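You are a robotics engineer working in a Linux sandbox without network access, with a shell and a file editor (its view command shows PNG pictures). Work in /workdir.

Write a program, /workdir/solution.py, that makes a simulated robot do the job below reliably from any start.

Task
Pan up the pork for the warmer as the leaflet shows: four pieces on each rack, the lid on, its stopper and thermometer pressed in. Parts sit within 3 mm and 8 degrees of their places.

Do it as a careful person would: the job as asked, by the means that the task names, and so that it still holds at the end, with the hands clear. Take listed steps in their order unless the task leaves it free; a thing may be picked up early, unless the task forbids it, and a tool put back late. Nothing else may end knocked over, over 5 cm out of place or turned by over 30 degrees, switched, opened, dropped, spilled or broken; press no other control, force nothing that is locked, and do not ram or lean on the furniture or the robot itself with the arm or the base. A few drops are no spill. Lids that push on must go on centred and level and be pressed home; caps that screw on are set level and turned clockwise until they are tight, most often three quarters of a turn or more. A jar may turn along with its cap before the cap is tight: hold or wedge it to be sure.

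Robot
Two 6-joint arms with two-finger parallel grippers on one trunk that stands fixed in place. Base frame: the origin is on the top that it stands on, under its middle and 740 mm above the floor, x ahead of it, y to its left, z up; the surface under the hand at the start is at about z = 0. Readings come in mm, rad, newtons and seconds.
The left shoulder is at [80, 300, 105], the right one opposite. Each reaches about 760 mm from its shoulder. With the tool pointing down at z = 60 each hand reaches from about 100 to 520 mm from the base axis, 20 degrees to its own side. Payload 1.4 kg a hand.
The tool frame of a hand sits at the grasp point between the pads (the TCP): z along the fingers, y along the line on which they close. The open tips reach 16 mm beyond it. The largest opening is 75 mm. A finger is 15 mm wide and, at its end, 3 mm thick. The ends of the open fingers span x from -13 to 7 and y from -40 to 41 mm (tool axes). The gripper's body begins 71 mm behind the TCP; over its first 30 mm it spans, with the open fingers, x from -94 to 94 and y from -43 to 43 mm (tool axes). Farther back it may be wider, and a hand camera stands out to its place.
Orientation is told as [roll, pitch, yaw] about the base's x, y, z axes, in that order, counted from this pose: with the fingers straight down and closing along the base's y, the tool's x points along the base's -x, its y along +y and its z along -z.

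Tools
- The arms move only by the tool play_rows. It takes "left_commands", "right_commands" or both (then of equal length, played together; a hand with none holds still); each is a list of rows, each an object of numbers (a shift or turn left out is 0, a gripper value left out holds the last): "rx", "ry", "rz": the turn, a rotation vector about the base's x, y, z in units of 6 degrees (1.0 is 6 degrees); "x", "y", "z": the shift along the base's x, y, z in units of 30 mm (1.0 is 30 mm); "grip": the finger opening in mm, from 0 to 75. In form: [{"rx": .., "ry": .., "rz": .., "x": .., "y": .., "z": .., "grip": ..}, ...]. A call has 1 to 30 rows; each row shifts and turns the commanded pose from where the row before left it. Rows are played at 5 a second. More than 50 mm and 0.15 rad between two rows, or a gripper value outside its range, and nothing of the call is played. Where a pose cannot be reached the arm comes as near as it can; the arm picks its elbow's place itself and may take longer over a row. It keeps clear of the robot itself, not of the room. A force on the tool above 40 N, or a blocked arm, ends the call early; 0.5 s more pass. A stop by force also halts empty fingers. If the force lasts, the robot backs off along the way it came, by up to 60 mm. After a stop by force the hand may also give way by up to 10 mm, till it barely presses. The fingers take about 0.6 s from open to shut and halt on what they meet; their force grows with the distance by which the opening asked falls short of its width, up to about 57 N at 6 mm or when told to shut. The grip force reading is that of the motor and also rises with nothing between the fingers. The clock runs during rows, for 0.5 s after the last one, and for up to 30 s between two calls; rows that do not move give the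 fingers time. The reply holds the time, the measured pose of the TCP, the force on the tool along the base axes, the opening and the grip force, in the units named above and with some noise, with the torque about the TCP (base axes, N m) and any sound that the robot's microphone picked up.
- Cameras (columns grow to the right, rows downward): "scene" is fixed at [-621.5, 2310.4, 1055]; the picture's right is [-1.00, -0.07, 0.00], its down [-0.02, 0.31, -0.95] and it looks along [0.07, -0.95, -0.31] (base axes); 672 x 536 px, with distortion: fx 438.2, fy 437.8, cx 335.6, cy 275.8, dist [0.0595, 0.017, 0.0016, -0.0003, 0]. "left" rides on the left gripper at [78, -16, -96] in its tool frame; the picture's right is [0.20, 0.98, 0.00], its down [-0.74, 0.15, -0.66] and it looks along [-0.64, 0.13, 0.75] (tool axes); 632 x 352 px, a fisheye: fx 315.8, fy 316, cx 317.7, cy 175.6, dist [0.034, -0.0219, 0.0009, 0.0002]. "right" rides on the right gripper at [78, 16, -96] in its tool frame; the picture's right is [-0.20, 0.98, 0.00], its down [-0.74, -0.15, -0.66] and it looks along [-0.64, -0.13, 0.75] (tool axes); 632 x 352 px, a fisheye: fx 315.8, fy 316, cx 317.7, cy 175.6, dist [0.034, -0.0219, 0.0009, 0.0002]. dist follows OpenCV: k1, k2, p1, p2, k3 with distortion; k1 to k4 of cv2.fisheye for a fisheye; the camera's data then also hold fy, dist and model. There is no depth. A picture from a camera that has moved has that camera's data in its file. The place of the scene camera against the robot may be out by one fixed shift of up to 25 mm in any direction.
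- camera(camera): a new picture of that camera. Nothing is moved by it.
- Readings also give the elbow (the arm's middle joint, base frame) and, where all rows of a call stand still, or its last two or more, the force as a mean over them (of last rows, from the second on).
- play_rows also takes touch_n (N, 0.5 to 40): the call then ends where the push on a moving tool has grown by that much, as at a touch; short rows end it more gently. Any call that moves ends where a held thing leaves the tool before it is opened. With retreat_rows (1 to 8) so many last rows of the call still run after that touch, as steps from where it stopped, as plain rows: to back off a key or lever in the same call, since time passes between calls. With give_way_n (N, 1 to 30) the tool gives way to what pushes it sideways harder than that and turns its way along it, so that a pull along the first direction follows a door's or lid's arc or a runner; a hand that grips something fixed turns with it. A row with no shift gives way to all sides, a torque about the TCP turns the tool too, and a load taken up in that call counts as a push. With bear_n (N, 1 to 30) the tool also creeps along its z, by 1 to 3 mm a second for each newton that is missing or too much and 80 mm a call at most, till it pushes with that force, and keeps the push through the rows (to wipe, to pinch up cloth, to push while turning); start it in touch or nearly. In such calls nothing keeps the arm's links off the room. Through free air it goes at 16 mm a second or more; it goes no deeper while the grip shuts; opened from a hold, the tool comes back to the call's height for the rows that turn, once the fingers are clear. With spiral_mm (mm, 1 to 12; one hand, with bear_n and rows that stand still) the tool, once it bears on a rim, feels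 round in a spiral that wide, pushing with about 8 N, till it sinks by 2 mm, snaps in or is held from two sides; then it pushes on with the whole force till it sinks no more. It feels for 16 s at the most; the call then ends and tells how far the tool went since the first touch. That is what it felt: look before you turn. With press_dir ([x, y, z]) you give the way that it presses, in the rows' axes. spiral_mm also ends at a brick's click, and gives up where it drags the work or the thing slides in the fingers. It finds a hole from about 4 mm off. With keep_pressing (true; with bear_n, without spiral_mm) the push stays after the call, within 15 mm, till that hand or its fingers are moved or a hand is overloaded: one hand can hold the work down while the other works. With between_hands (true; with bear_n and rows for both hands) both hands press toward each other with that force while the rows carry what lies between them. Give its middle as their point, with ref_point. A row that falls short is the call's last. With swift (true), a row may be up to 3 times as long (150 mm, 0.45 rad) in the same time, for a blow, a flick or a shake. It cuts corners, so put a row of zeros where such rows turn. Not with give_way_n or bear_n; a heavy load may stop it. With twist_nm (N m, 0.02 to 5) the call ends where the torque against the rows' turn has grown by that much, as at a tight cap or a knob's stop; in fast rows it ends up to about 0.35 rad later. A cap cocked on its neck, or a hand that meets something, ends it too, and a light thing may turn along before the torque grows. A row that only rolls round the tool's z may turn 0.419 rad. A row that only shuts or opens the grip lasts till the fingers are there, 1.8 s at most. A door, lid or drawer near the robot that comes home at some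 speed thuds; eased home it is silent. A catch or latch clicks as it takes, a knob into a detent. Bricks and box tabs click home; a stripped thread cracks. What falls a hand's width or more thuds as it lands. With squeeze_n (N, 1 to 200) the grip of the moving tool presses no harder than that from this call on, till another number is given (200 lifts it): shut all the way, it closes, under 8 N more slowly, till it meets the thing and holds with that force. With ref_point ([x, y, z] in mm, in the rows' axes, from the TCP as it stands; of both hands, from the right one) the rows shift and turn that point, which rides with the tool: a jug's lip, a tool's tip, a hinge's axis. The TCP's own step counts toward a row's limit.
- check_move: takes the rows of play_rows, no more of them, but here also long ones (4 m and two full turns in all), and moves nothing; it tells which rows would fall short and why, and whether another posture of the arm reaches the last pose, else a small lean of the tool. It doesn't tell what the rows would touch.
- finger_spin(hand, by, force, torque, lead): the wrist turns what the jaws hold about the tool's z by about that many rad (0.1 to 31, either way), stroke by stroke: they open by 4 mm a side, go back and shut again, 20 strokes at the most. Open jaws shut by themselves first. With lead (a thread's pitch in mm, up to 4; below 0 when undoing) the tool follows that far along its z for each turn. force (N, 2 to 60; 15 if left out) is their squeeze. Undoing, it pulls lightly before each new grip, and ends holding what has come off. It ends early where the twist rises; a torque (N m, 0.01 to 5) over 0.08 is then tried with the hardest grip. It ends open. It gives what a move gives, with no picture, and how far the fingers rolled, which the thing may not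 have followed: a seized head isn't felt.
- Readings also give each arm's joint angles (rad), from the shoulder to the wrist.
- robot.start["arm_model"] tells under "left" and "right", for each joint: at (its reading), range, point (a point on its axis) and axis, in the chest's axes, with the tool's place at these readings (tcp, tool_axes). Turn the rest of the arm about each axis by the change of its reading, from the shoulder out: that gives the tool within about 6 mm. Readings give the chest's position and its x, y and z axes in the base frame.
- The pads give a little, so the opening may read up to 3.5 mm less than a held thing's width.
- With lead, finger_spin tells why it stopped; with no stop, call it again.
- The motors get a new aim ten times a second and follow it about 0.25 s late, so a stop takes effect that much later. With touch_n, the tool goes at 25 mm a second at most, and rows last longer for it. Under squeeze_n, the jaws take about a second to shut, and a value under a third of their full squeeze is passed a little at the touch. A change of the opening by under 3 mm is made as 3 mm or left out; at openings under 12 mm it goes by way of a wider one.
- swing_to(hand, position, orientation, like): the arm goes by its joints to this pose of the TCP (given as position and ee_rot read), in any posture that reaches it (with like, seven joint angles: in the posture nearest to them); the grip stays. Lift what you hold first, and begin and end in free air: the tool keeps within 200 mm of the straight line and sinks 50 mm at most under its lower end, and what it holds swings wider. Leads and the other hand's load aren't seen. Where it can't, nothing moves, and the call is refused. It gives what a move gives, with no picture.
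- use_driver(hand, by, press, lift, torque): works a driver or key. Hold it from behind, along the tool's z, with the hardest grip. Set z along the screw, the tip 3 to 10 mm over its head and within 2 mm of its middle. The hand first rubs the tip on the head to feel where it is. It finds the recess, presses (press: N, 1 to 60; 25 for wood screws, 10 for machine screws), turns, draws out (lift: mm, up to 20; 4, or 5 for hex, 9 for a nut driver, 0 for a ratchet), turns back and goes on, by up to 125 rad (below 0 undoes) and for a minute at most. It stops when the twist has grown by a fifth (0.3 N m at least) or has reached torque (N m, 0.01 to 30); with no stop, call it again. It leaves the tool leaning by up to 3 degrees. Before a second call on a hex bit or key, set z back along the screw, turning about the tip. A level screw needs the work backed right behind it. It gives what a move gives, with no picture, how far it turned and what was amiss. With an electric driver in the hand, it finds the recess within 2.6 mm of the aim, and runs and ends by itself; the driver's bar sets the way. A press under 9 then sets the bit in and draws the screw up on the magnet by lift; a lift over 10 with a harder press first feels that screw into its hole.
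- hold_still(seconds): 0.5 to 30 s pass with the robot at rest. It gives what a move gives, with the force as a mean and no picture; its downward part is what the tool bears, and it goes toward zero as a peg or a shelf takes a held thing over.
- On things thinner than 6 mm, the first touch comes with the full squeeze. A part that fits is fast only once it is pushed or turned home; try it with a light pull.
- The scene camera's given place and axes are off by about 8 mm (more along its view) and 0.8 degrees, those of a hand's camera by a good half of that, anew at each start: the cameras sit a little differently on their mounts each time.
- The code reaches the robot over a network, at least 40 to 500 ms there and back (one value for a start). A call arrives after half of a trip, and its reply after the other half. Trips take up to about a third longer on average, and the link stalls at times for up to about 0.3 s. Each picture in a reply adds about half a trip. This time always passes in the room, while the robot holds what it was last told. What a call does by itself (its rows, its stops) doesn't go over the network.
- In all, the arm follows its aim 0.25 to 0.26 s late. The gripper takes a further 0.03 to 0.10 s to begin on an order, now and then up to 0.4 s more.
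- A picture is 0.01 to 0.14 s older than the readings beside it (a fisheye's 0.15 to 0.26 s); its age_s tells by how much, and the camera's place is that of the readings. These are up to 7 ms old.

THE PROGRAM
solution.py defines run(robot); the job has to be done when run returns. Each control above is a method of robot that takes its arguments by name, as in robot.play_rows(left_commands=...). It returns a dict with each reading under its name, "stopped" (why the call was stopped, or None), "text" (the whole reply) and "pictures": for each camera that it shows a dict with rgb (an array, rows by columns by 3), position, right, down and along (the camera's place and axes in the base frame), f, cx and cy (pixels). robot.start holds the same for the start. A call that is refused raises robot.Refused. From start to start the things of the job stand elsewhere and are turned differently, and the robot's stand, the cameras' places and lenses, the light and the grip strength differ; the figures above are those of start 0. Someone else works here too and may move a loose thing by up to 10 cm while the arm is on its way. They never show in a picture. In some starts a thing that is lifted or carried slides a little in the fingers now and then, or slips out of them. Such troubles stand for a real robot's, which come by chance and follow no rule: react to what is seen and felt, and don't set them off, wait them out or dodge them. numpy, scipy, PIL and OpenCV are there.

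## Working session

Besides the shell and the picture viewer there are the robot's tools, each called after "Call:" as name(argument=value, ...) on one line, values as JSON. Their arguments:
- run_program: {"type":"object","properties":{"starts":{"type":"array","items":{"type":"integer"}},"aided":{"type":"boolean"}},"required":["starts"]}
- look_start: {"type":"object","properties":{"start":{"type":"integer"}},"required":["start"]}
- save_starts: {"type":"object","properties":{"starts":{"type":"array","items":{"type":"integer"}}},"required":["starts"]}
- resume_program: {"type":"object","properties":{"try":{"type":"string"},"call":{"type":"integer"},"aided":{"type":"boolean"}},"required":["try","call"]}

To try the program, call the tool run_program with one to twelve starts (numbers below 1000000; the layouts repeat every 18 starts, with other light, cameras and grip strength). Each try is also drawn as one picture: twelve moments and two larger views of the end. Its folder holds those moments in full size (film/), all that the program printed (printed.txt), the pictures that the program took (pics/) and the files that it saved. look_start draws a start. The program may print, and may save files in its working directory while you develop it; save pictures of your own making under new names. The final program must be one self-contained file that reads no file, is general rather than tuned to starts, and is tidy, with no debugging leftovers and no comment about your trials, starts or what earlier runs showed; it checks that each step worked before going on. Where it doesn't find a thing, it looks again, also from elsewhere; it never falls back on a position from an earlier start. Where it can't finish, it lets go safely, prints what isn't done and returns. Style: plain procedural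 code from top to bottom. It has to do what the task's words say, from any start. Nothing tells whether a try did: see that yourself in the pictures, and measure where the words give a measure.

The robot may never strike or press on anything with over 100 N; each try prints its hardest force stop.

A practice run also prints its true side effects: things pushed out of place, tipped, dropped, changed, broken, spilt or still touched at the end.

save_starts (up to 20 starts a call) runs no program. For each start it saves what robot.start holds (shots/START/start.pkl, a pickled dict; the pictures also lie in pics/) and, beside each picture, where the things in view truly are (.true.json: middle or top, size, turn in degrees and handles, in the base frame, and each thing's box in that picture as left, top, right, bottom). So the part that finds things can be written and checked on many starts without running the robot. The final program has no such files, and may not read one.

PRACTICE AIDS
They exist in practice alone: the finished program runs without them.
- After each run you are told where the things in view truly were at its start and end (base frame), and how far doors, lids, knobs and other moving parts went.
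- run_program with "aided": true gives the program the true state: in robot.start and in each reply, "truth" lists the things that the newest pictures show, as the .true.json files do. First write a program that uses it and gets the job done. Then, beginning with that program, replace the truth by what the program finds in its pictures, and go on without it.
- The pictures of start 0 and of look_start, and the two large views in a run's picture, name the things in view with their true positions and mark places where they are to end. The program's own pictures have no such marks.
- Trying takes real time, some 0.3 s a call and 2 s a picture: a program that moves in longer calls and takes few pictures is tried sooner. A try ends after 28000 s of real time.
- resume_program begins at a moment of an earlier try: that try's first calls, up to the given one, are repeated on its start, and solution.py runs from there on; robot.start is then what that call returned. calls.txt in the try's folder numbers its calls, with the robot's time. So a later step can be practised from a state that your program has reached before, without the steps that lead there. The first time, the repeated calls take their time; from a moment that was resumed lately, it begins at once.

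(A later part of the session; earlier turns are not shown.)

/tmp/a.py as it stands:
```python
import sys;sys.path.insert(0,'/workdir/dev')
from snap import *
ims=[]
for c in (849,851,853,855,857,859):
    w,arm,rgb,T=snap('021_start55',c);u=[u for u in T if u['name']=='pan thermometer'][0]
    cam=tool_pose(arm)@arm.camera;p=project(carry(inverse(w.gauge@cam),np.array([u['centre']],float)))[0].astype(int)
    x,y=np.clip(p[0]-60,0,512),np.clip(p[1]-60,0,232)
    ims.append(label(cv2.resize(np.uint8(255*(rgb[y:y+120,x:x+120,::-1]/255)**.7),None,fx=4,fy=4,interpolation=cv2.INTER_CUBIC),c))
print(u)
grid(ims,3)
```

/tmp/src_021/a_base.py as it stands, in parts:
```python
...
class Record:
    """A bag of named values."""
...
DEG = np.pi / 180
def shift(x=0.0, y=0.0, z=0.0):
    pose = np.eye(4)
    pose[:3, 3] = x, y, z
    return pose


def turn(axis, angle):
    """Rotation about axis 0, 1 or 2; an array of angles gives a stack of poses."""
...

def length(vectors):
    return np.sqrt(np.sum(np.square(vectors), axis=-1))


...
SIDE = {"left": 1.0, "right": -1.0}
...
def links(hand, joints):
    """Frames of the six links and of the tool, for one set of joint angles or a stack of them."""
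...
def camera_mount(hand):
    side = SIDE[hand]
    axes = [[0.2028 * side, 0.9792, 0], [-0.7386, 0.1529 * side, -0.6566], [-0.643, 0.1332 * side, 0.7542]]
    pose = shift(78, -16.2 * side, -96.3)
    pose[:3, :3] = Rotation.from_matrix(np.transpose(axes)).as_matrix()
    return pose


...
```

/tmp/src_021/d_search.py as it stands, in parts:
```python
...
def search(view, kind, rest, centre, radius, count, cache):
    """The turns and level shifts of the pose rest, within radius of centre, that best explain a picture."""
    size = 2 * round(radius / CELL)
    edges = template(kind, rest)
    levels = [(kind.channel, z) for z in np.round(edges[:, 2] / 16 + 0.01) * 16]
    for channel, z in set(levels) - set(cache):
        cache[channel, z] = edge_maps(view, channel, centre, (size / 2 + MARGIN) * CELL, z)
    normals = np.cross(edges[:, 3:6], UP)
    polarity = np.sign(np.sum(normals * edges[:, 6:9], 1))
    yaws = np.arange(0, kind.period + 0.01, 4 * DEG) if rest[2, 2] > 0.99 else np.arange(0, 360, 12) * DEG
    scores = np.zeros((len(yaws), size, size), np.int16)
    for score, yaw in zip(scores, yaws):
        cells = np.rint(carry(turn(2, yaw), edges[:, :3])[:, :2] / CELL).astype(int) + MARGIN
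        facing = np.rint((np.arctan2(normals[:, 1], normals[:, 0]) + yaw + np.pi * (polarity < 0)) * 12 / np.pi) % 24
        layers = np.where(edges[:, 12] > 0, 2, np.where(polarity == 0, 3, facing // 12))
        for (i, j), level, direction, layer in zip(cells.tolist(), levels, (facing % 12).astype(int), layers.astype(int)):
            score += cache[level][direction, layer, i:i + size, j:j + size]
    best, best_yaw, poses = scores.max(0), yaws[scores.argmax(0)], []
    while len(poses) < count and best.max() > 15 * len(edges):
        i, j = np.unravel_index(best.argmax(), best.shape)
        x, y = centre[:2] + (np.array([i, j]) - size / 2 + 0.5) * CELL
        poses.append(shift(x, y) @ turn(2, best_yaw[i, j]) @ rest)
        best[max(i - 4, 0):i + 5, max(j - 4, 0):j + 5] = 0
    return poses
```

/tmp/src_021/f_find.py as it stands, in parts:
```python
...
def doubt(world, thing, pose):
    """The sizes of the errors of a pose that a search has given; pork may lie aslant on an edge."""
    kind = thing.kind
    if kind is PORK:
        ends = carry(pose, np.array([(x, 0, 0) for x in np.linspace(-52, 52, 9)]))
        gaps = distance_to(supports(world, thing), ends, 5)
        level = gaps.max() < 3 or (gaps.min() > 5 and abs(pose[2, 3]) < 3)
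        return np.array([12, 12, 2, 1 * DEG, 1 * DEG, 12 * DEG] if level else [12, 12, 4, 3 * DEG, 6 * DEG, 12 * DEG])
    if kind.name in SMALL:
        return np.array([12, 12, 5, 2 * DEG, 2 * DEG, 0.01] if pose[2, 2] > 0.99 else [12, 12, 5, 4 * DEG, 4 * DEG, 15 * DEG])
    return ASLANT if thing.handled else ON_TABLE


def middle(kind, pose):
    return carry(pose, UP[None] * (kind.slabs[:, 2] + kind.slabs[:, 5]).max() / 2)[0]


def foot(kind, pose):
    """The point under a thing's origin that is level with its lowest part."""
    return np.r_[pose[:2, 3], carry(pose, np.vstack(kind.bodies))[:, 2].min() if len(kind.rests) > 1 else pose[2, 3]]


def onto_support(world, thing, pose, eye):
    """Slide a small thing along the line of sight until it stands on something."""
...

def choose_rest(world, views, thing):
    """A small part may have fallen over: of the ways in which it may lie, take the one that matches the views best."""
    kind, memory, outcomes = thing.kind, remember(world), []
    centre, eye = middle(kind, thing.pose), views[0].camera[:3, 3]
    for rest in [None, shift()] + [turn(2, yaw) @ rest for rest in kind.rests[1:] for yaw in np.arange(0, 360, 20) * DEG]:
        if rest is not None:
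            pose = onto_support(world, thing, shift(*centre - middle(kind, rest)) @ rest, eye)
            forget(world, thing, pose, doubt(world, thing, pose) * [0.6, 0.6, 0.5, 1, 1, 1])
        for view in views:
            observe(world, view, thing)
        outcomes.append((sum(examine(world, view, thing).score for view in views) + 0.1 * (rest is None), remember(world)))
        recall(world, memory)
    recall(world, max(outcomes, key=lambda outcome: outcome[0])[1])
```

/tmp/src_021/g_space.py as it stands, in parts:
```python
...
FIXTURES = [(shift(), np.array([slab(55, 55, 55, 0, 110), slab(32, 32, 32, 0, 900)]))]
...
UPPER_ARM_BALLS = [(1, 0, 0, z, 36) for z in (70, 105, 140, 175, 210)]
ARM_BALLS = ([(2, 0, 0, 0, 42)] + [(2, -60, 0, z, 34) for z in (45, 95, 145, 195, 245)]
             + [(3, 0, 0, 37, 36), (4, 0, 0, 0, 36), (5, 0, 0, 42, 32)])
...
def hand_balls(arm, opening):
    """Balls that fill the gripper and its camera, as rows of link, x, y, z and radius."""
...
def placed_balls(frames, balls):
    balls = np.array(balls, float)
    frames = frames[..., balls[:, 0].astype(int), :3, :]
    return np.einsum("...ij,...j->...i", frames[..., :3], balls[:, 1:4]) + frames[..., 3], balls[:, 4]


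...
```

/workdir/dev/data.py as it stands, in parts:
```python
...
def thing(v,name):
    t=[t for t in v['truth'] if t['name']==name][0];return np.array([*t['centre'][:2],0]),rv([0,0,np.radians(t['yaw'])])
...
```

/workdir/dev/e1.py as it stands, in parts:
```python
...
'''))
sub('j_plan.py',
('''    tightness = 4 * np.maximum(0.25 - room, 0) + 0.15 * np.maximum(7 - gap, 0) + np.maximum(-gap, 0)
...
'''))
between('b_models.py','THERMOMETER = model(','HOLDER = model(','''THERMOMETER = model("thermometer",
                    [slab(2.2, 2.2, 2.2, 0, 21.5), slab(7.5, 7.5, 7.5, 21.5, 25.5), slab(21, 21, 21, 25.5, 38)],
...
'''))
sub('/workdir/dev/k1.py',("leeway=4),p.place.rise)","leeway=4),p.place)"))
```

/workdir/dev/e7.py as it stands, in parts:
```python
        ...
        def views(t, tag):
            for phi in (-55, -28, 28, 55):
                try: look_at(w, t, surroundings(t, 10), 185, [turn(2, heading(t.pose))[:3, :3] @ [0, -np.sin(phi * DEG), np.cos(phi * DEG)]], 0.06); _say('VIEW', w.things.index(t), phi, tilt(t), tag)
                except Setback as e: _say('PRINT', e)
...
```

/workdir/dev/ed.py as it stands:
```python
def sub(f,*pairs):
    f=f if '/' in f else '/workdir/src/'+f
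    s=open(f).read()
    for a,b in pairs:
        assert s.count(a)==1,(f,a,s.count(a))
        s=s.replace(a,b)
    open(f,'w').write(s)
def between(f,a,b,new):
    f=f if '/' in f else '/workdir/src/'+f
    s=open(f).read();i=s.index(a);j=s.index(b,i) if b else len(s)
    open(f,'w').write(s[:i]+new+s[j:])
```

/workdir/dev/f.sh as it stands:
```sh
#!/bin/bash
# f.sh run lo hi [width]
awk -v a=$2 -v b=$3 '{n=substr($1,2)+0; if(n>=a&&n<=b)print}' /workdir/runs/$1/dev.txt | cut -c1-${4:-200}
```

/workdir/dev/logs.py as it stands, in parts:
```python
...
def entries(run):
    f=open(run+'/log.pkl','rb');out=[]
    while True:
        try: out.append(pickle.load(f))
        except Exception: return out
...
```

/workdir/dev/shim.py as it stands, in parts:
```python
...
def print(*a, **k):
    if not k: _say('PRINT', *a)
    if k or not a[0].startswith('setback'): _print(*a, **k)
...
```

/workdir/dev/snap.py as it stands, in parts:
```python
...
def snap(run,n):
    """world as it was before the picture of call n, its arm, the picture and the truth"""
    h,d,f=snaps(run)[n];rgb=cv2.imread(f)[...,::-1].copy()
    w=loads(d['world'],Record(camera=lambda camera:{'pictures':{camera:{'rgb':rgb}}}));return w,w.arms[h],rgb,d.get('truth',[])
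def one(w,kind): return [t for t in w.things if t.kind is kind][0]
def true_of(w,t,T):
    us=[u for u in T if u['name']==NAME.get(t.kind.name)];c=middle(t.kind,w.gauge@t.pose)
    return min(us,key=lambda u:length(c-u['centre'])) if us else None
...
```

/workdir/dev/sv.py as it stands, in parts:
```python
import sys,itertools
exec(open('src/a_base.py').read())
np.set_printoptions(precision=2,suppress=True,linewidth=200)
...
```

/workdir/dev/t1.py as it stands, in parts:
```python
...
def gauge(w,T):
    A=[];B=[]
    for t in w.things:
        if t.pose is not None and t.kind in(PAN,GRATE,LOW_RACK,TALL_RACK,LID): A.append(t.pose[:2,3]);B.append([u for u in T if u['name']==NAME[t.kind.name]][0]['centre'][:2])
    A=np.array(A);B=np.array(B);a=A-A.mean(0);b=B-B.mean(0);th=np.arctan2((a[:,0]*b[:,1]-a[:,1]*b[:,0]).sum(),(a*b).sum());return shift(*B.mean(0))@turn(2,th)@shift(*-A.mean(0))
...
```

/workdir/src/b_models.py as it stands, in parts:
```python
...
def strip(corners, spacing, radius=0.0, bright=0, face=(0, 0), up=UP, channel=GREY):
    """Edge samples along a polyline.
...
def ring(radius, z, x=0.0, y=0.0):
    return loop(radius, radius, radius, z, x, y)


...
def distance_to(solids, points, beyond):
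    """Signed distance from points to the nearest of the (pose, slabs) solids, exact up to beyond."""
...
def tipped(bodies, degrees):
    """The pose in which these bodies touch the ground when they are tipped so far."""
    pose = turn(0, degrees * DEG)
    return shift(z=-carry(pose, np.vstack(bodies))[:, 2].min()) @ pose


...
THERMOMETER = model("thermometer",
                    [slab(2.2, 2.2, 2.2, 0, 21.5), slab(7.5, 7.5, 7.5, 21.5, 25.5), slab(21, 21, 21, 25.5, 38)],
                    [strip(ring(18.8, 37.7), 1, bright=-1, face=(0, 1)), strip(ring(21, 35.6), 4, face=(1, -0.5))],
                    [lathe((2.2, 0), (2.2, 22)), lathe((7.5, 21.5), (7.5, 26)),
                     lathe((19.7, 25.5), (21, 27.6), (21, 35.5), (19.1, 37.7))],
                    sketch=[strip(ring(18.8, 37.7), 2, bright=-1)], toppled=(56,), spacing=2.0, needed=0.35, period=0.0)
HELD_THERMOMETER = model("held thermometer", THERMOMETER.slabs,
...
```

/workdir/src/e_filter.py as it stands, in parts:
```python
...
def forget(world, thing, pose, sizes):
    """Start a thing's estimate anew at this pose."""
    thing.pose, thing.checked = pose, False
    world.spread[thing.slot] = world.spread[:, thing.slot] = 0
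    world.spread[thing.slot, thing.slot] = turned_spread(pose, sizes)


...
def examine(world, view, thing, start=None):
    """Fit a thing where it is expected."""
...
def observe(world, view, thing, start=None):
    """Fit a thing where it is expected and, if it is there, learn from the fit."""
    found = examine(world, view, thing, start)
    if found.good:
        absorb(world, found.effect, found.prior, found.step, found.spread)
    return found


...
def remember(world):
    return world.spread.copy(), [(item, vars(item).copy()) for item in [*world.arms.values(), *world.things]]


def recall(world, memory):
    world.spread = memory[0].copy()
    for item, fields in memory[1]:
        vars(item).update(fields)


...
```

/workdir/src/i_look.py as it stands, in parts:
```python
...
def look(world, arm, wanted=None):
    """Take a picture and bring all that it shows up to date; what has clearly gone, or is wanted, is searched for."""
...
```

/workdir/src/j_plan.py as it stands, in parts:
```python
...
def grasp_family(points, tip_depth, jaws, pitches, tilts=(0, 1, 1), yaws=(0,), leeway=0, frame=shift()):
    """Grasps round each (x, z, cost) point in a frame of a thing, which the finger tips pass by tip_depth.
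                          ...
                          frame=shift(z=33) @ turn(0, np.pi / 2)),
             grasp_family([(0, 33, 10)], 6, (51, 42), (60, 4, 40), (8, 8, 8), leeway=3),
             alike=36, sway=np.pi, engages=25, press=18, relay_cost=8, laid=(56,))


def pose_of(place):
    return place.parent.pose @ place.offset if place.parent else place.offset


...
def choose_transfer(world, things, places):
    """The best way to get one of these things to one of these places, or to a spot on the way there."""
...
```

View /workdir/v/a.jpg

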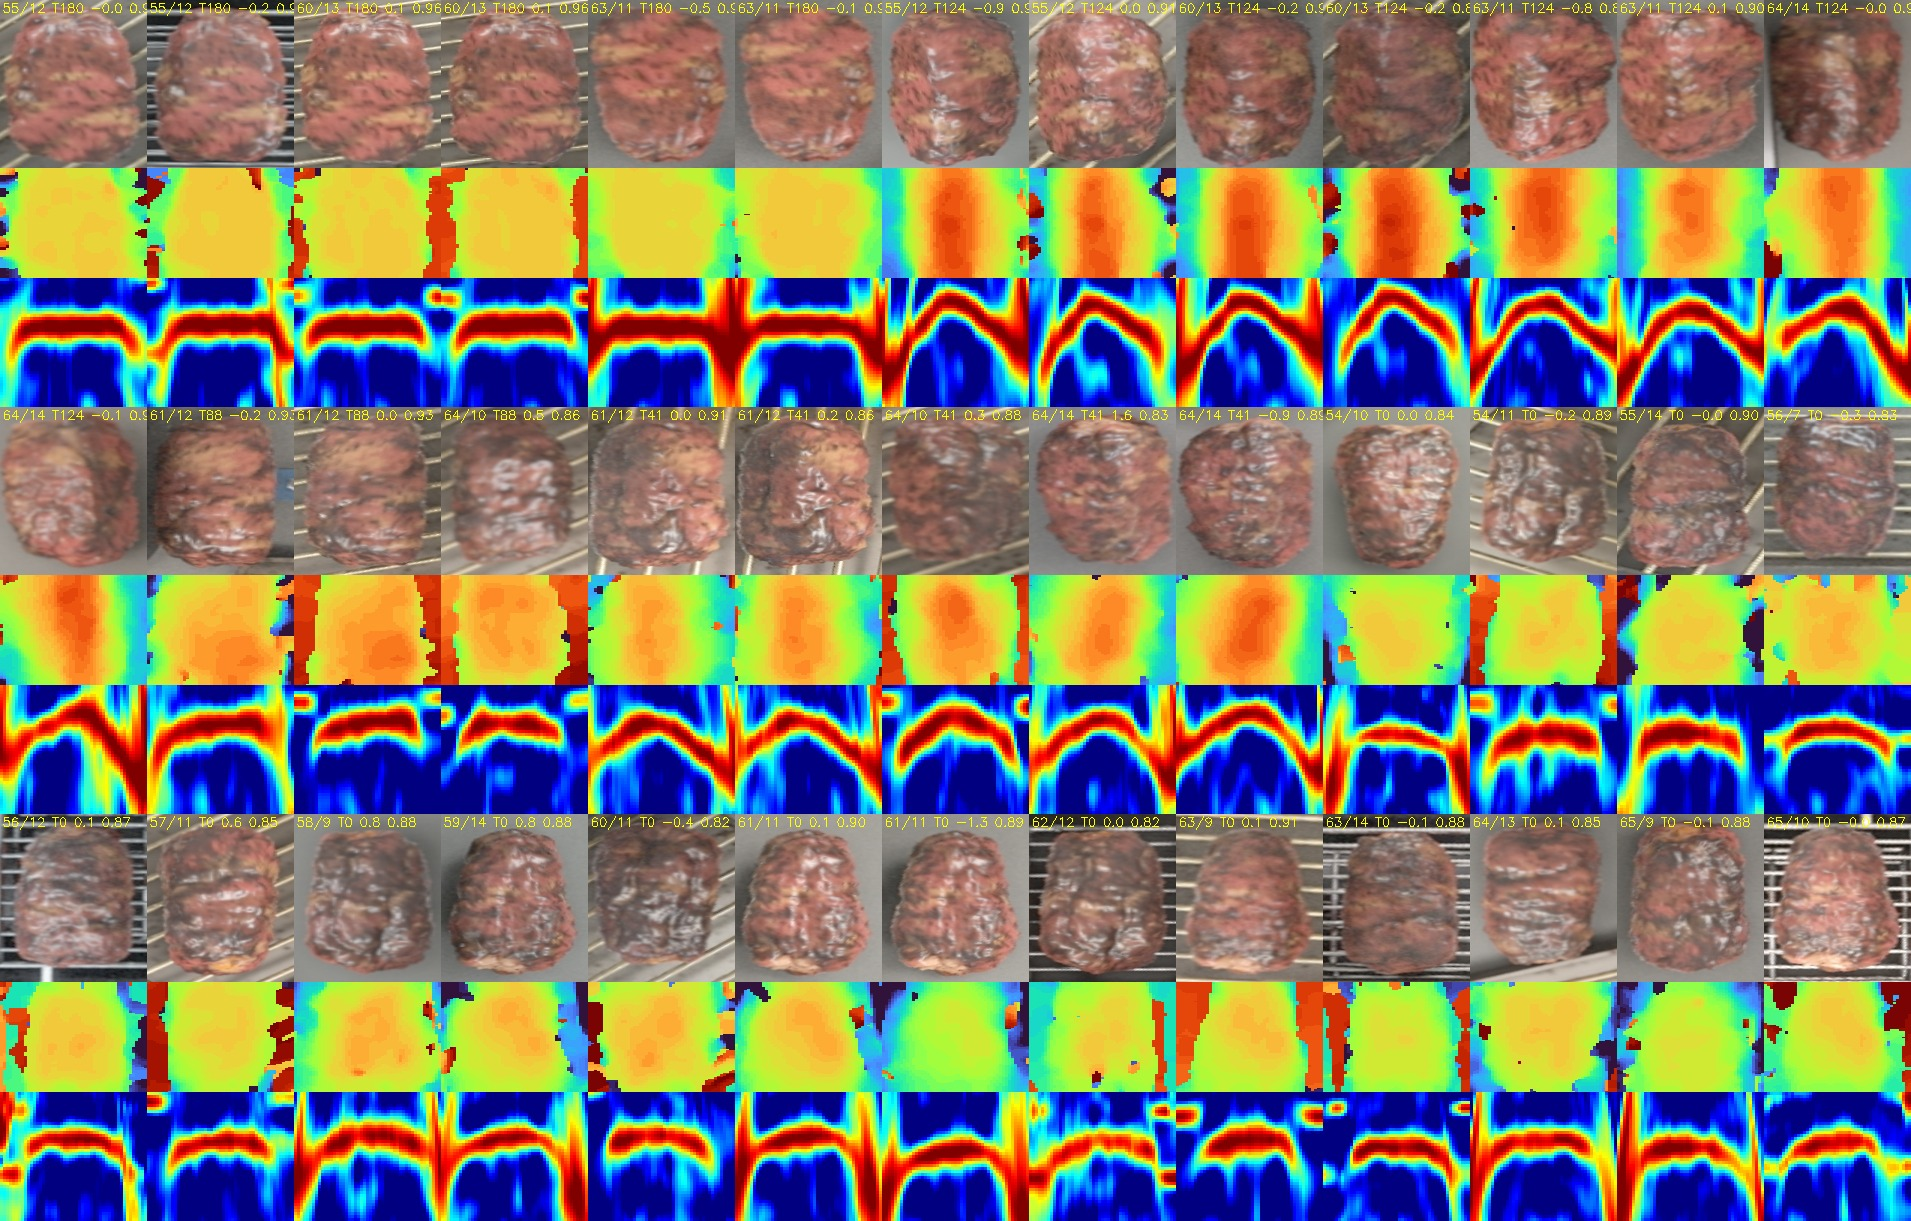

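```bash
cd /workdir; grep -n -A6 "def grid" dev/*.py | head -30; ls -lt v | head -4
```

```text
dev/logs.py:25:def grid(ims,cols,out='v/a.jpg',q=92):
dev/logs.py-26-    H=max(i.shape[0] for i in ims);W=max(i.shape[1] for i in ims)
dev/logs.py-27-    ims=[cv2.copyMakeBorder(i,0,H-i.shape[0],0,W-i.shape[1],0) for i in ims]
dev/logs.py-28-    while len(ims)%cols: ims.append(np.zeros_like(ims[0]))
dev/logs.py-29-    cv2.imwrite(out,np.vstack([np.hstack(ims[i:i+cols]) for i in range(0,len(ims),cols)]),[1,q])
dev/logs.py-30-def pics(run): return sorted((f for f in glob.glob(run+'/pics/*t.png') if '/000_' not in f),key=lambda f:int(os.path.basename(f).split('_')[0]))
total 4972
-rw-r--r-- 1 agent agent 779606 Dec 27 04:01 a.jpg
-rw-r--r-- 1 agent agent 103928 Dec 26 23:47 b.jpg
-rw-r--r-- 1 agent agent   1111 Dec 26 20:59 sa.txt
```

```bash
cd /workdir; sed -i "s|out='v/a.jpg'|out='/workdir/v/a.jpg'|" dev/logs.py; OMP_NUM_THREADS=1 python3 /tmp/a.py
```

```text
{'name': 'pan thermometer', 'centre': [548.0, 64.0, 19.0], 'size': [42.0, 42.0, 38.0], 'yaw': -98.0, 'tilt': 180, 'foot_top_z': [0.0, 39.0]}
```

View /workdir/v/a.jpg

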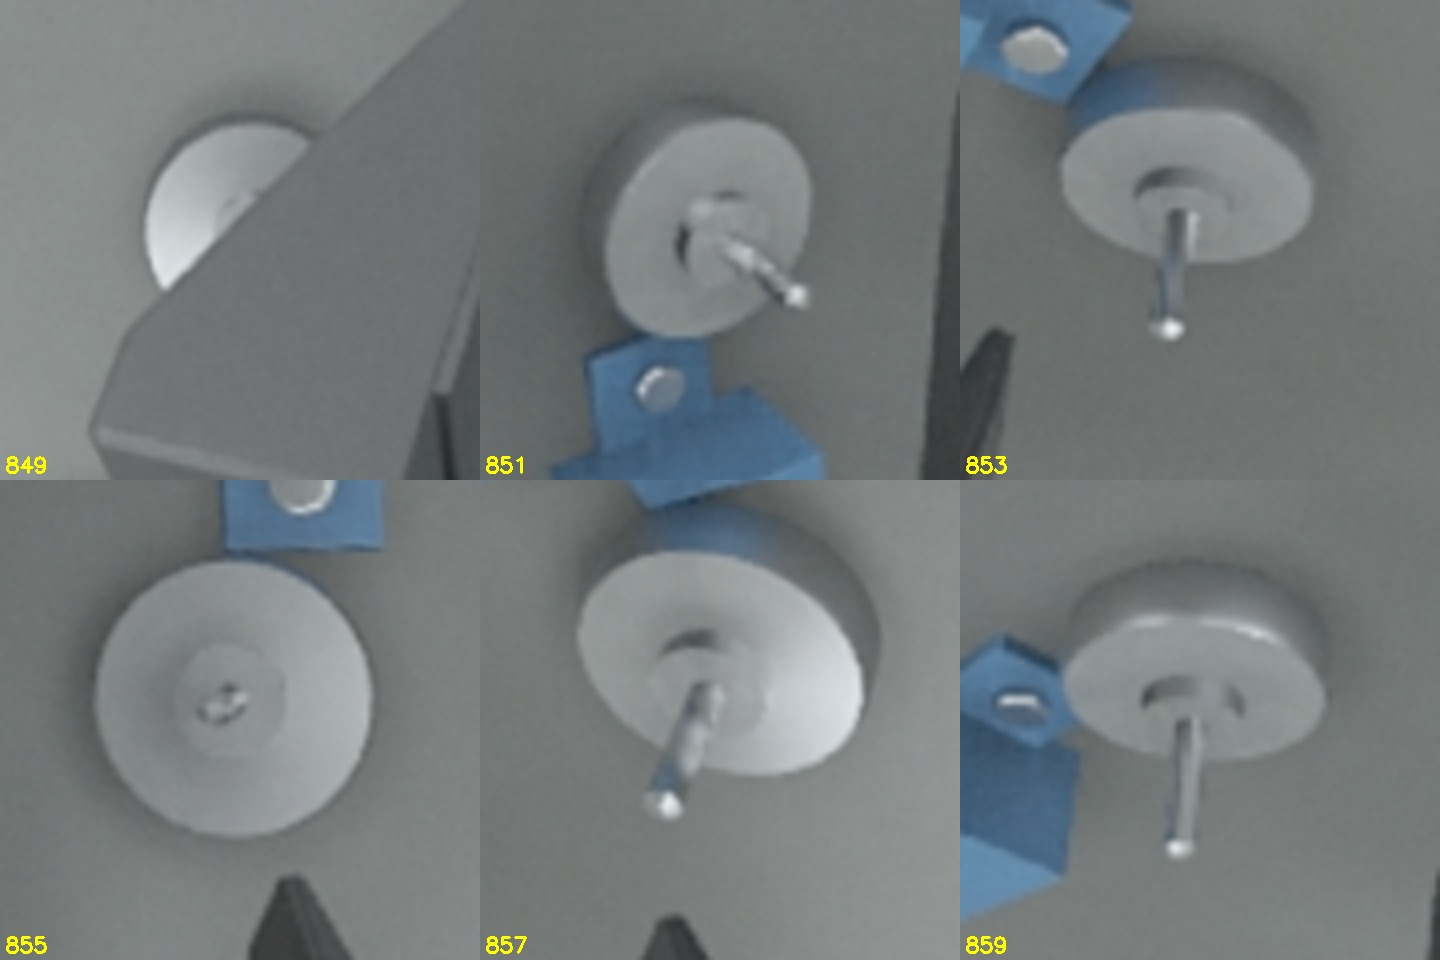

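```bash
cd /workdir; cat > /tmp/e.py <<'E'
import sys;sys.path.insert(0,'/workdir/dev')
from ed import *
sub('b_models.py',("""                    [strip(ring(18.8, 37.7), 1, bright=-1, face=(0, 1)), strip(ring(21, 35.6), 4, face=(1, -0.5))],""",
"""                    [strip(ring(18.8, 37.7), 1, bright=-1, face=(0, 1)), strip(ring(21, 35.6), 4, face=(1, -0.5)),
                     strip(ring(20.2, 25.8), 1.5, bright=-1, face=(0, -1))],"""),("toppled=(56,), spacing=2.0","toppled=(56, 90, 180),\n                    spacing=2.0"))
sub('f_find.py',("if pose[2, 2] > 0.99 else [12","if abs(pose[2, 2]) > 0.99 else [12"))
sub('j_plan.py',("""(60, 4, 40), (8, 8, 8), leeway=3),
""","""(60, 4, 40), (8, 8, 8), leeway=3),
             grasp_family([(0, 30, 14)], 5, (54, 42), (144, 3, 90), leeway=2),
"""))
E
python3 /tmp/e.py; cat dev/n1.py; cat > dev/n4.py <<'E'
from snap import *
import time
np.set_printoptions(precision=1,suppress=True,linewidth=200)
run='021_start55'
def err(w,t,T):
    u=true_of(w,t,T);return (middle(t.kind,w.gauge@t.pose)-u['centre']).round(1),round(np.arccos(t.pose[2,2])/DEG),u['tilt']
for a,b in ((849,851),(855,857),(831,833)):
    w,arm,rgb,T=snap(run,a);t=one(w,THERMOMETER);v1=look(w,arm,t);print(a,t.seen,err(w,t,T))
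    w2,arm2,rgb2,T=snap(run,b);arm=w.arms[arm2.hand];arm.joints,arm.slack,arm.opening=arm2.joints,arm2.slack,arm2.opening;w.robot=w2.robot
    v2=look(w,arm,t);print(b,t.seen,err(w,t,T));t0=time.time();choose_rest(w,[v1,v2],t);print(err(w,t,T),[round(examine(w,v,t).score,2) for v in (v1,v2)],time.time()-t0)
    if a==855:
        for x in w.things: x.shape_odds=1.
        for deg in (72,76,80,84,88):
            THERMOMETER.laid=[tipped(THERMOMETER.bodies,deg)];t0=time.time()
            p=choose_transfer(w,[t],w.steps[-1]);print(deg,p.cost,time.time()-t0)
            if np.isfinite(p.cost): print('  lean',np.arccos(-(t.pose@p.grasp)[2,2])/DEG,pose_of(p.place)[:3,3],p.arm.hand)
E
OMP_NUM_THREADS=1 python3 dev/n4.py
```

```text
from snap import *
import sys,time
for run,c,i in [a.split(',') for a in sys.argv[1:]]:
    w,arm,rgb,T=snap(run,int(c));t=w.things[int(i)];t.checked=True;t0=time.time()
    for a in w.arms.values(): a.held=None
    pl=[p for s in w.steps for p in s if p.kind is t.kind and not any(o.place is p for o in w.things)]
    p=next((p for p in ways_forward(w,[t],pl[:4]) if np.isfinite(p.cost)),NO_PLAN)
    if p is NO_PLAN: p=cheapest(clearing(w,t));print('clearing',end=' ')
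    print(run,t.kind.name,p.cost,p is not NO_PLAN and (p.thing.kind.name,p.arm.hand,bool(p.place.parent)),round(time.time()-t0))
849 True (array([ 3.8, -0.3, -5. ]), 4, 180)
851 True (array([ -5.5,   7.2, -11.4]), 1, 180)
(array([ -5.1,   6.6, -12.5]), 1, 180) [np.float64(0.6), np.float64(0.51)] 5.202935218811035
855 True (array([ 1.2, -3.6, -2.5]), 177, 180)
857 True (array([ 1.5, -3.3, -1.8]), 178, 180)
(array([ 1.5, -3.4, -1.8]), 178, 180) [np.float64(0.66), np.float64(0.62)] 7.294936656951904
72 inf 13.686775207519531
76 inf 10.733609437942505
80 20.454627867056615 10.672932386398315
  lean 47.135913049200276 [100.6  43.6  15.9] left
84 21.629309716696365 9.616089820861816
  lean 47.135913049200276 [93.7 80.4 18. ] left
88 20.434604143130358 8.34775424003601
  lean 47.135913049200276 [527.1  79.7  20. ] left
831 True (array([ 1.7, -3.5,  1.7]), 5, 0)
833 True (array([ 1.6, -3.4,  1.7]), 4, 0)
(array([ 1.8, -3.4,  1.7]), 4, 0) [np.float64(0.58), np.float64(0.76)] 6.483814477920532
```

```bash
cd /workdir; grep -l "robot's body" runs/0[12]*/dev.txt | while read f; do echo $f $(grep "robot's body" $f | cut -d' ' -f1 | tr -d '[' | head -8); done; sed -n 1,24p dev/logs.py; cat > dev/b3.py <<'E'
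from snap import *
np.set_printoptions(precision=2,suppress=True,linewidth=200)
def gaps(h,q,opening):
    arm=Record(hand=h,camera=camera_mount(h));fr=links(h,q);B=np.vstack([ARM_BALLS,hand_balls(arm,opening)]);c,r=placed_balls(fr,B);out=[]
    for nm,F in (('trunk',FIXTURES[:1]),('mount',FIXTURES[1:])):
        g=distance_to(F,c,200)-r;i=g.argmin();out.append(f'{nm} {g[i]:.0f} {B[i,:4].round()}')
    o,orad=placed_balls(fr,UPPER_ARM_BALLS);g=(length(c[9:,None]-o)-orad).min(1)-r[9:];i=g.argmin();out.append(f'upper {g[i]:.0f} {B[9+i,:4].round()}')
    return out
for p in sorted(glob.glob('/workdir/runs/0[12]*')):
    if not os.path.exists(p+'/dev.txt') or "robot's body" not in open(p+'/dev.txt').read(): continue
    k=0
    for n,name,a,d in entries(p):
        if "robot's body" in d.get('text',''):
            h='left' if 'left_commands' in a else 'right';q=np.delete(d[h+'_joint angles'],2);k+=1
            if k<4: print(os.path.basename(p),n,h,q,*gaps(h,q,d[h+'_grip_width']))
E
OMP_NUM_THREADS=1 python3 dev/b3.py
```

```text
runs/014_start18/dev.txt 593
runs/014_start22/dev.txt 625
runs/015_start24/dev.txt 296 297 300 301 304
runs/021_start57/dev.txt 913 915 918 922 924 927
import pickle,glob,numpy as np,cv2,os,json
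np.set_printoptions(precision=2,suppress=True,linewidth=200)
def entries(run):
    f=open(run+'/log.pkl','rb');out=[]
    while True:
        try: out.append(pickle.load(f))
        except Exception: return out
def shots(run):
    """camera shots of a logged run: dicts with hand, joints, opening, rgb, truth"""
    out=[];L=entries(run);files=pics(run);k=0
    for n,name,args,d in L:
        if 'left_position' in d: prev=d
        if name=='camera':
            h=args['camera']
            if h=='scene': continue
            out.append(dict(hand=h,joints=np.delete(prev[h+'_joint angles'],2),opening=prev[h+'_grip_width'],rgb=cv2.imread(files[k])[...,::-1].copy(),truth=d.get('truth',[]),n=n,file=files[k],prev=prev));k+=1
    return out
def truth(run):
    """union of all true things seen early in the run"""
    T=[]
    for n,name,args,d in entries(run):
        for t in d.get('truth',[]):
            if not any(t['name']==u['name'] and (t['name']!='pork piece' or np.hypot(*(np.array(t['centre'][:2])-u['centre'][:2]))<25) for u in T): T.append(t)
    return T
014_start18 593 left [-0.03 -0.95  2.31  0.98  1.62  0.07] trunk 159 [2. 0. 0. 0.] mount 9 [  6.  94. -10. -99.] upper 34 [  6.  94. -10. -99.]
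014_start22 625 left [-0.5  -0.62  2.39  0.66  0.91 -0.63] trunk 159 [2. 0. 0. 0.] mount 32 [  6.  91. -28. -99.] upper 103 [   6.   77.  -25. -111.]
015_start24 296 right [ 1.77 -0.18  2.14  1.18  2.29  0.71] trunk 16 [ 3.  0.  0. 37.] mount 30 [  6.  94.  10. -99.] upper 77 [  6.  94.  10. -99.]
015_start24 297 right [ 1.77 -0.18  2.14  1.18  2.29  0.71] trunk 16 [ 3.  0.  0. 37.] mount 30 [  6.  94.  10. -99.] upper 77 [  6.  94.  10. -99.]
015_start24 300 right [ 1.79 -0.18  2.06  1.29  2.31  0.75] trunk 16 [ 3.  0.  0. 37.] mount 30 [  6.  94.  10. -99.] upper 72 [  6.  94.  10. -99.]
021_start57 913 left [ 1.74 -0.43  2.59  1.07  2.07 -1.36] trunk 71 [  6. -78.  27. -86.] mount 1 [  6. -51. -42. -63.] upper 80 [  6. -32. -27. -86.]
021_start57 915 left [ 1.73 -0.43  2.59  1.07  2.07 -1.36] trunk 71 [  6. -78.  27. -86.] mount 1 [  6. -51. -42. -63.] upper 80 [  6. -32. -27. -86.]
021_start57 918 left [ 1.97 -0.37  2.56  1.09  2.27 -1.2 ] trunk 54 [  6. -51.  42. -63.] mount 13 [  6. -51. -42. -63.] upper 80 [  6.  -9. -27. -86.]
```

```bash
cd /workdir; python3 - <<'E'
s=open('dev/b3.py').read();s=s[:s.index('for p in sorted')]
s+='''
R=[]
for p in sorted(glob.glob('/workdir/runs/0[12]*')):
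    if not os.path.exists(p+'/dev.txt'): continue
    Q={h:[] for h in SIDE}
    for n,name,a,d in entries(p):
        if name=='play_rows' and "out of reach" not in d.get('text',''):
            h='left' if 'left_commands' in a else 'right';Q[h].append(np.r_[np.delete(d[h+'_joint angles'],2),n,d[h+'_grip_width']])
    for h,q in Q.items():
        if not q: continue
        q=np.array(q);arm=Record(hand=h,camera=camera_mount(h));B=np.vstack([ARM_BALLS,hand_balls(arm,50)]);c,r=placed_balls(links(h,q[:,:6]),B)
        for nm,F in (('trunk',FIXTURES[:1]),('mount',FIXTURES[1:])):
            g=distance_to(F,c,100)-r;i,j=np.unravel_index(g.argmin(),g.shape);R.append((nm,g[i,j].round(),os.path.basename(p),int(q[i,6]),B[j,:4].round().tolist(),c[i,j].round()))
for nm in ('trunk','mount'):
    for r in sorted([r for r in R if r[0]==nm],key=lambda r:r[1])[:14]: print(*r)
'''
open('dev/b4.py','w').write(s)
E
OMP_NUM_THREADS=1 python3 dev/b4.py; dev/f.sh 014_start22 622 626 220
```

```text
trunk -11.0 016_start44 671 [6.0, 91.0, -28.0, -99.0] [ 21.  53. 106.]
trunk -10.0 015_start23 342 [6.0, 94.0, 10.0, -99.0] [ 35.   2. 168.]
trunk -3.0 017_start48 214 [6.0, -6.0, -37.0, -51.0] [ 34.  51. 118.]
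trunk -3.0 021_start58 458 [6.0, -51.0, 38.0, -63.0] [ 64.   7. 113.]
trunk -3.0 021_start63 793 [6.0, 94.0, 10.0, -99.0] [ 39.  14. 214.]
trunk 1.0 015_start21 339 [2.0, -60.0, 0.0, 195.0] [ 66.   9. 366.]
trunk 4.0 015_start32 309 [6.0, 94.0, -10.0, -99.0] [ 38. -31. 228.]
trunk 4.0 021_start56 516 [6.0, -6.0, -38.0, -63.0] [72. -5. 94.]
trunk 4.0 021_start65 66 [6.0, -78.0, -27.0, -86.0] [ 74.  11. 114.]
trunk 4.0 021_start65 410 [6.0, 91.0, 28.0, -99.0] [ 44. -23. 243.]
trunk 5.0 015_start32 219 [6.0, -6.0, -38.0, -63.0] [ 58.  39. 120.]
trunk 6.0 014_start29 283 [6.0, 91.0, 28.0, -99.0] [ 47. -20. 238.]
trunk 6.0 016_start49 195 [6.0, -6.0, -38.0, -63.0] [ 62. -39.  88.]
trunk 7.0 015_start25 286 [6.0, -78.0, 27.0, -86.0] [78.  4. 77.]
mount -7.0 015_start23 285 [6.0, 91.0, 28.0, -99.0] [ 134. -248.  126.]
mount -4.0 016_start46 385 [6.0, 91.0, 28.0, -99.0] [ 118. -234.  159.]
mount -3.0 015_start19 262 [6.0, 77.0, -25.0, -111.0] [144. 257. 122.]
mount -3.0 016_start40 177 [6.0, 91.0, -28.0, -99.0] [141. 350. 131.]
mount -3.0 016_start41 284 [6.0, 94.0, 10.0, -99.0] [ 154. -314.  125.]
mount -3.0 021_start64 403 [6.0, 91.0, 28.0, -99.0] [ 147. -275.  158.]
mount -1.0 016_start42 464 [6.0, 94.0, 10.0, -99.0] [ 154. -318.  155.]
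mount -1.0 021_start60 477 [6.0, 94.0, 10.0, -99.0] [ 155. -319.  151.]
mount 1.0 019_start39 29 [6.0, 77.0, 25.0, -111.0] [ 131. -232.   86.]
mount 1.0 021_start57 917 [6.0, -51.0, -38.0, -63.0] [ 68. 202. 118.]
mount 2.0 021_start54 176 [6.0, 91.0, 28.0, -99.0] [ 150. -260.  156.]
mount 3.0 016_start48 482 [6.0, 91.0, -28.0, -99.0] [144. 354. 155.]
mount 4.0 014_start18 359 [6.0, 91.0, 28.0, -99.0] [ 150. -254.  155.]
mount 4.0 015_start32 76 [6.0, 77.0, 25.0, -111.0] [ 145. -246.  156.]
[625 1259s]   TEXT None | ["left hand out of reach, approached as far as the arm can: row 2 (row 2: the arm would meet the robot's body; short by 8.0 mm and 0.035 rad)", 'heard: snap'] [[-0.2, -0.3, 16.7]]
[625 1259s] PRINT setback: the left arm fell short of its goal
```

```bash
cd /workdir; cat > /tmp/e.py <<'E'
import sys;sys.path.insert(0,'/workdir/dev')
from ed import *
between('f_find.py','def choose_rest',None,'''def choose_rest(world, views, thing):
    """A small part may have fallen over: of the ways in which it may lie, take the one that matches the views best."""
    kind, memory, outcomes = thing.kind, remember(world), []
    centre, eye = middle(kind, thing.pose), views[0].camera[:3, 3]
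    rests = [turn(2, yaw) @ rest for rest in kind.rests for yaw in np.arange(0, 1 if is_level(rest) else 360, 20) * DEG]
    for rest in [None, *rests]:
        if rest is not None:
            pose = onto_support(world, thing, shift(*centre - middle(kind, rest)) @ rest, eye)
            forget(world, thing, pose, doubt(world, thing, pose) * [0.6, 0.6, 0.5, 1, 1, 1])
        for view in views:
            observe(world, view, thing)
        match = sum(examine(world, view, thing).score for view in views) + 0.1 * (rest is None)
        outcomes.append((match - 0.1 * max(-4 - foot(kind, thing.pose)[2], 0), remember(world)))
        recall(world, memory)
    recall(world, max(outcomes, key=lambda outcome: outcome[0])[1])


''')
sub('f_find.py',("if abs(pose[2, 2]) > 0.99 else [12","if is_level(pose) else [12"))
sub('d_search.py',("if rest[2, 2] > 0.99 else","if is_level(rest) else"))
sub('a_base.py',("def length(vectors):","def is_level(pose):\n    return abs(pose[2, 2]) > 0.99\n\n\ndef length(vectors):"))
sub('j_plan.py',("relay_cost=8, laid=(56,))","relay_cost=8, laid=(56, 81))"))
E
python3 /tmp/e.py; sed -i 's/if a==855:/if a==0:/' dev/n4.py; OMP_NUM_THREADS=1 python3 dev/n4.py; dev/f.sh 021_start57 290 312 220
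```

```text
849 True (array([ 3.8, -0.3, -5. ]), 4, 180)
851 True (array([ -5.5,   7.2, -11.4]), 1, 180)
(array([ 2.2, -1. , -0.8]), 176, 180) [np.float64(0.56), np.float64(0.58)] 3.7730748653411865
855 True (array([ 1.2, -3.7, -2.5]), 177, 180)
857 True (array([ 1.5, -3.5, -1.8]), 179, 180)
(array([ 1.4, -3.5, -1.8]), 178, 180) [np.float64(0.66), np.float64(0.62)] 4.781334400177002
831 True (array([ 1.7, -3.5,  1.7]), 5, 0)
833 True (array([ 1.6, -3.4,  1.7]), 4, 0)
(array([ 1.8, -3.4,  1.7]), 4, 0) [np.float64(0.58), np.float64(0.76)] 4.9564478397369385
[291 488s]   look low:0.4/0.85/1 lid:0.6/0.70/1 pan:0.4/0.75/1 | pork True err [-0.8  0.8 -0.5] yaw -0.7 tilt 0/0
[291 488s]   MEASURE [ 40.   3. 228.] [99  0  0  0  0  0  0  0]
[291 488s] INSPECT pork 13 err [-1.1  1.1 -0.5] yaw -0.7 tilt 0/0 => err [-0.7  1.  -0.5] yaw -0.7 tilt 0/0 [1.2 0.4 0.3] TRUE off [-0.   1.7] z [13.0, 53.0] yaw 1 tilt 0
[293 492s]   look low:0.3/0.83/2 tal:0.3/0.79/5 pan:0.4/0.73/2 lea:0.4/0.83/4 | pork True err [ 0.6 -0.4 -0.5] yaw 0.2 tilt 0/0
[293 492s]   MEASURE [ 46.  -1. 229.] [99  0  0  0  0  1  0  0]
[295 494s]   look low:0.4/0.81/1 tal:0.2/0.63/0 lid:0.3/0.65/1 pan:0.3/0.73/1 | pork True err [ 1.2  0.6 -0.5] yaw 0.2 tilt 0/0
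[295 494s]   MEASURE [-35.   2. 222.] [99  0  0  0  0  1  0  0]
[295 494s] INSPECT pork 14 err [ 0.6 -0.4 -0.5] yaw 0.2 tilt 0/0 => err [ 1.1 -0.2 -0.5] yaw 0.2 tilt 0/0 [1.1 0.2 0.2] TRUE off [-0.3  0.3] z [13.0, 53.0] yaw -0 tilt 0
[297 497s]   look tal:1.0/0.79/3 lea:0.2/0.86/1 | tall rack True err [-0.  -0.6 -0.4] yaw 0.5 tilt 0/0
[297 497s] INSPECT tall rack 3 err [-0.  -0.2 -0.3] yaw 0.6 tilt 0/0 => err [-0.  -0.6 -0.4] yaw 0.5 tilt 0/0
[297 497s] PLAN left tall rack 3 [436. 618.  -0.] -> [341. 254.   4.]  cost 0.7 lean 28 tilt 0 true 0 cpu 79
[299 503s]   TWIN tall rack [ 0. 12.] 0.47
[299 503s]   FOLLOW tall rack 3 True [30.9 67.8 -0. ] err [-0.2  0.1 -0.4] yaw 0.1 tilt 0/0
[299 503s]   look tal!:1.0/0.15/14 lea:0.5/0.77/3 tal:1.0/0.48/4 | tall rack True err [-0.2  0.1 -0.4] yaw 0.1 tilt 0/0
[301 510s]   look tal:0.8/0.80/6 lea:0.4/0.92/3 | tall rack True err [ 1.2 -0.3 -0.4] yaw -0.1 tilt 0/0
[301 510s]   TWIN tall rack [ 0. 12.] 0.81
[301 510s] INSPECT tall rack 3 err [-0.2  0.1 -0.4] yaw 0.1 tilt 0/0 => err [ 1.2 11.7 -0.4] yaw -0.1 tilt 0/0
[301 510s] PLAN left tall rack 3 [455. 687.  -0.] -> [260. 595.   0.] RELAY cost 3.7 lean 44 tilt -0 true 0 cpu 84
[303 516s]   TWIN tall rack [ 0. 12.] 0.4
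[303 516s]   TWIN tall rack [  0. -36.] 0.38
[303 516s]   FOLLOW tall rack 3 False [0. 0. 0.] err [ 1.2 11.7 -0.4] yaw -0.1 tilt 0/0
[303 516s]   look tal!:1.0/0.32/4 lea:0.5/0.81/5 | tall rack False err [ 1.2 11.7 -0.4] yaw -0.1 tilt 0/0
[303 516s] PRINT setback: the tall rack is not seen before the hand
[303 516s] RECOVER <run_path>.Setback: the tall rack is not seen before the hand
[304 518s]   grip (36,) 36.0 0.1
[306 523s]   look tal:0.8/0.64/0 lea:0.3/0.93/1 | tall rack True err [ 0.9 10.8 -1.1] yaw 0.2 tilt 0/0
[306 523s]   TWIN tall rack [  0. -12.] 0.79
[306 523s] INSPECT tall rack 3 err [ 1.2 11.7 -0.4] yaw -0.1 tilt 0/0 => err [ 0.9 -1.2 -1.1] yaw 0.2 tilt 0/0
[306 523s] PLAN left tall rack 3 [468. 687.  -1.] -> [208. 583.   0.] RELAY cost 4.1 lean 40 tilt 0 true 0 cpu 88
[308 530s]   TWIN tall rack [ 0. 12.] 0.41
[308 530s]   TWIN tall rack [  0. -36.] 0.4
[308 530s]   FOLLOW tall rack 3 False [0. 0. 0.] err [ 0.9 -1.2 -1.1] yaw 0.2 tilt 0/0
[308 530s]   look tal!:1.0/0.41/1 lea:0.4/0.80/4 | tall rack False err [ 0.9 -1.2 -1.1] yaw 0.2 tilt 0/0
[308 530s] PRINT setback: the tall rack is not seen before the hand
[308 530s] RECOVER <run_path>.Setback: the tall rack is not seen before the hand
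[309 532s]   grip (36,) 36.0 0.0
[311 537s]   look tal:0.7/0.76/0 lea:0.3/0.86/1 | tall rack True err [ 0.1 -1.3 -1.7] yaw 0.1 tilt 0/0
[311 537s] INSPECT tall rack 3 err [ 0.9 -1.2 -1.1] yaw 0.2 tilt 0/0 => err [ 0.1 -1.3 -1.7] yaw 0.1 tilt 0/0
[311 537s] PLAN left tall rack 3 [468. 686.  -1.] -> [179. 617.   0.] RELAY cost 4.5 lean 48 tilt -0 true 0 cpu 91
```

```bash
cd /workdir; OMP_NUM_THREADS=1 python3 dev/snap.py tall_rack 021_start57 299 301 303 308; grep -h "look" runs/021_*/dev.txt | grep -E "\| (tall rack|low rack|lid) False" | cut -c1-170 | awk 'NR%3==0' | head -30; grep -c "not seen before" runs/0[12]*/dev.txt | grep -v ":0"
```

```text
[313 544s]   look tal!:1.0/0.33/4 lea:0.5/0.85/6 | tall rack False err [ 0.1 -1.3 -1.7] yaw 0.1 tilt 0/0
[328 585s]   look tal!:1.0/0.36/2 lea:0.6/0.71/4 | tall rack False err [ 0.2 -1.4 -0.9] yaw 0.3 tilt 0/0
[343 624s]   look tal!:1.0/0.44/5 lea:0.4/0.78/4 | tall rack False err [ 0.1 -1.3 -1.3] yaw 0.2 tilt 1/0
[358 665s]   look tal!:1.0/0.42/2 lea:0.4/0.77/4 | tall rack False err [-0.4 -2.  -1.5] yaw 0.2 tilt 0/0
[373 709s]   look tal!:1.0/0.43/6 lea:0.4/0.78/4 | tall rack False err [ 0.3 -1.1 -1.4] yaw 0.2 tilt 1/0
[388 752s]   look tal!:1.0/0.40/2 lea:0.5/0.77/4 | tall rack False err [ 0.7 -1.4 -1.5] yaw 0.3 tilt 0/0
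[403 796s]   look tal!:1.0/0.38/2 lea:0.5/0.74/4 | tall rack False err [ 0.4 -0.9 -0.8] yaw 0.4 tilt 0/0
[418 838s]   look tal!:1.0/0.39/4 lea:0.5/0.72/4 | tall rack False err [-0.1 -1.4 -1.5] yaw 0.2 tilt 1/0
[983 1600s]   look lid!:0.3/0.29/8 sto:0.7/0.70/5 the:0.4/0.71/25 | lid False err [ -1.8   2.7 -10.1] yaw 0.2 tilt 0/2
runs/010_start10/dev.txt:2
runs/014_start22/dev.txt:2
runs/016_start36/dev.txt:6
runs/016_start42/dev.txt:2
runs/017_start48/dev.txt:18
runs/020_start44/dev.txt:2
runs/020_start48/dev.txt:14
runs/021_start55/dev.txt:12
runs/021_start57/dev.txt:50
runs/021_start63/dev.txt:2
runs/021_start64/dev.txt:2
```

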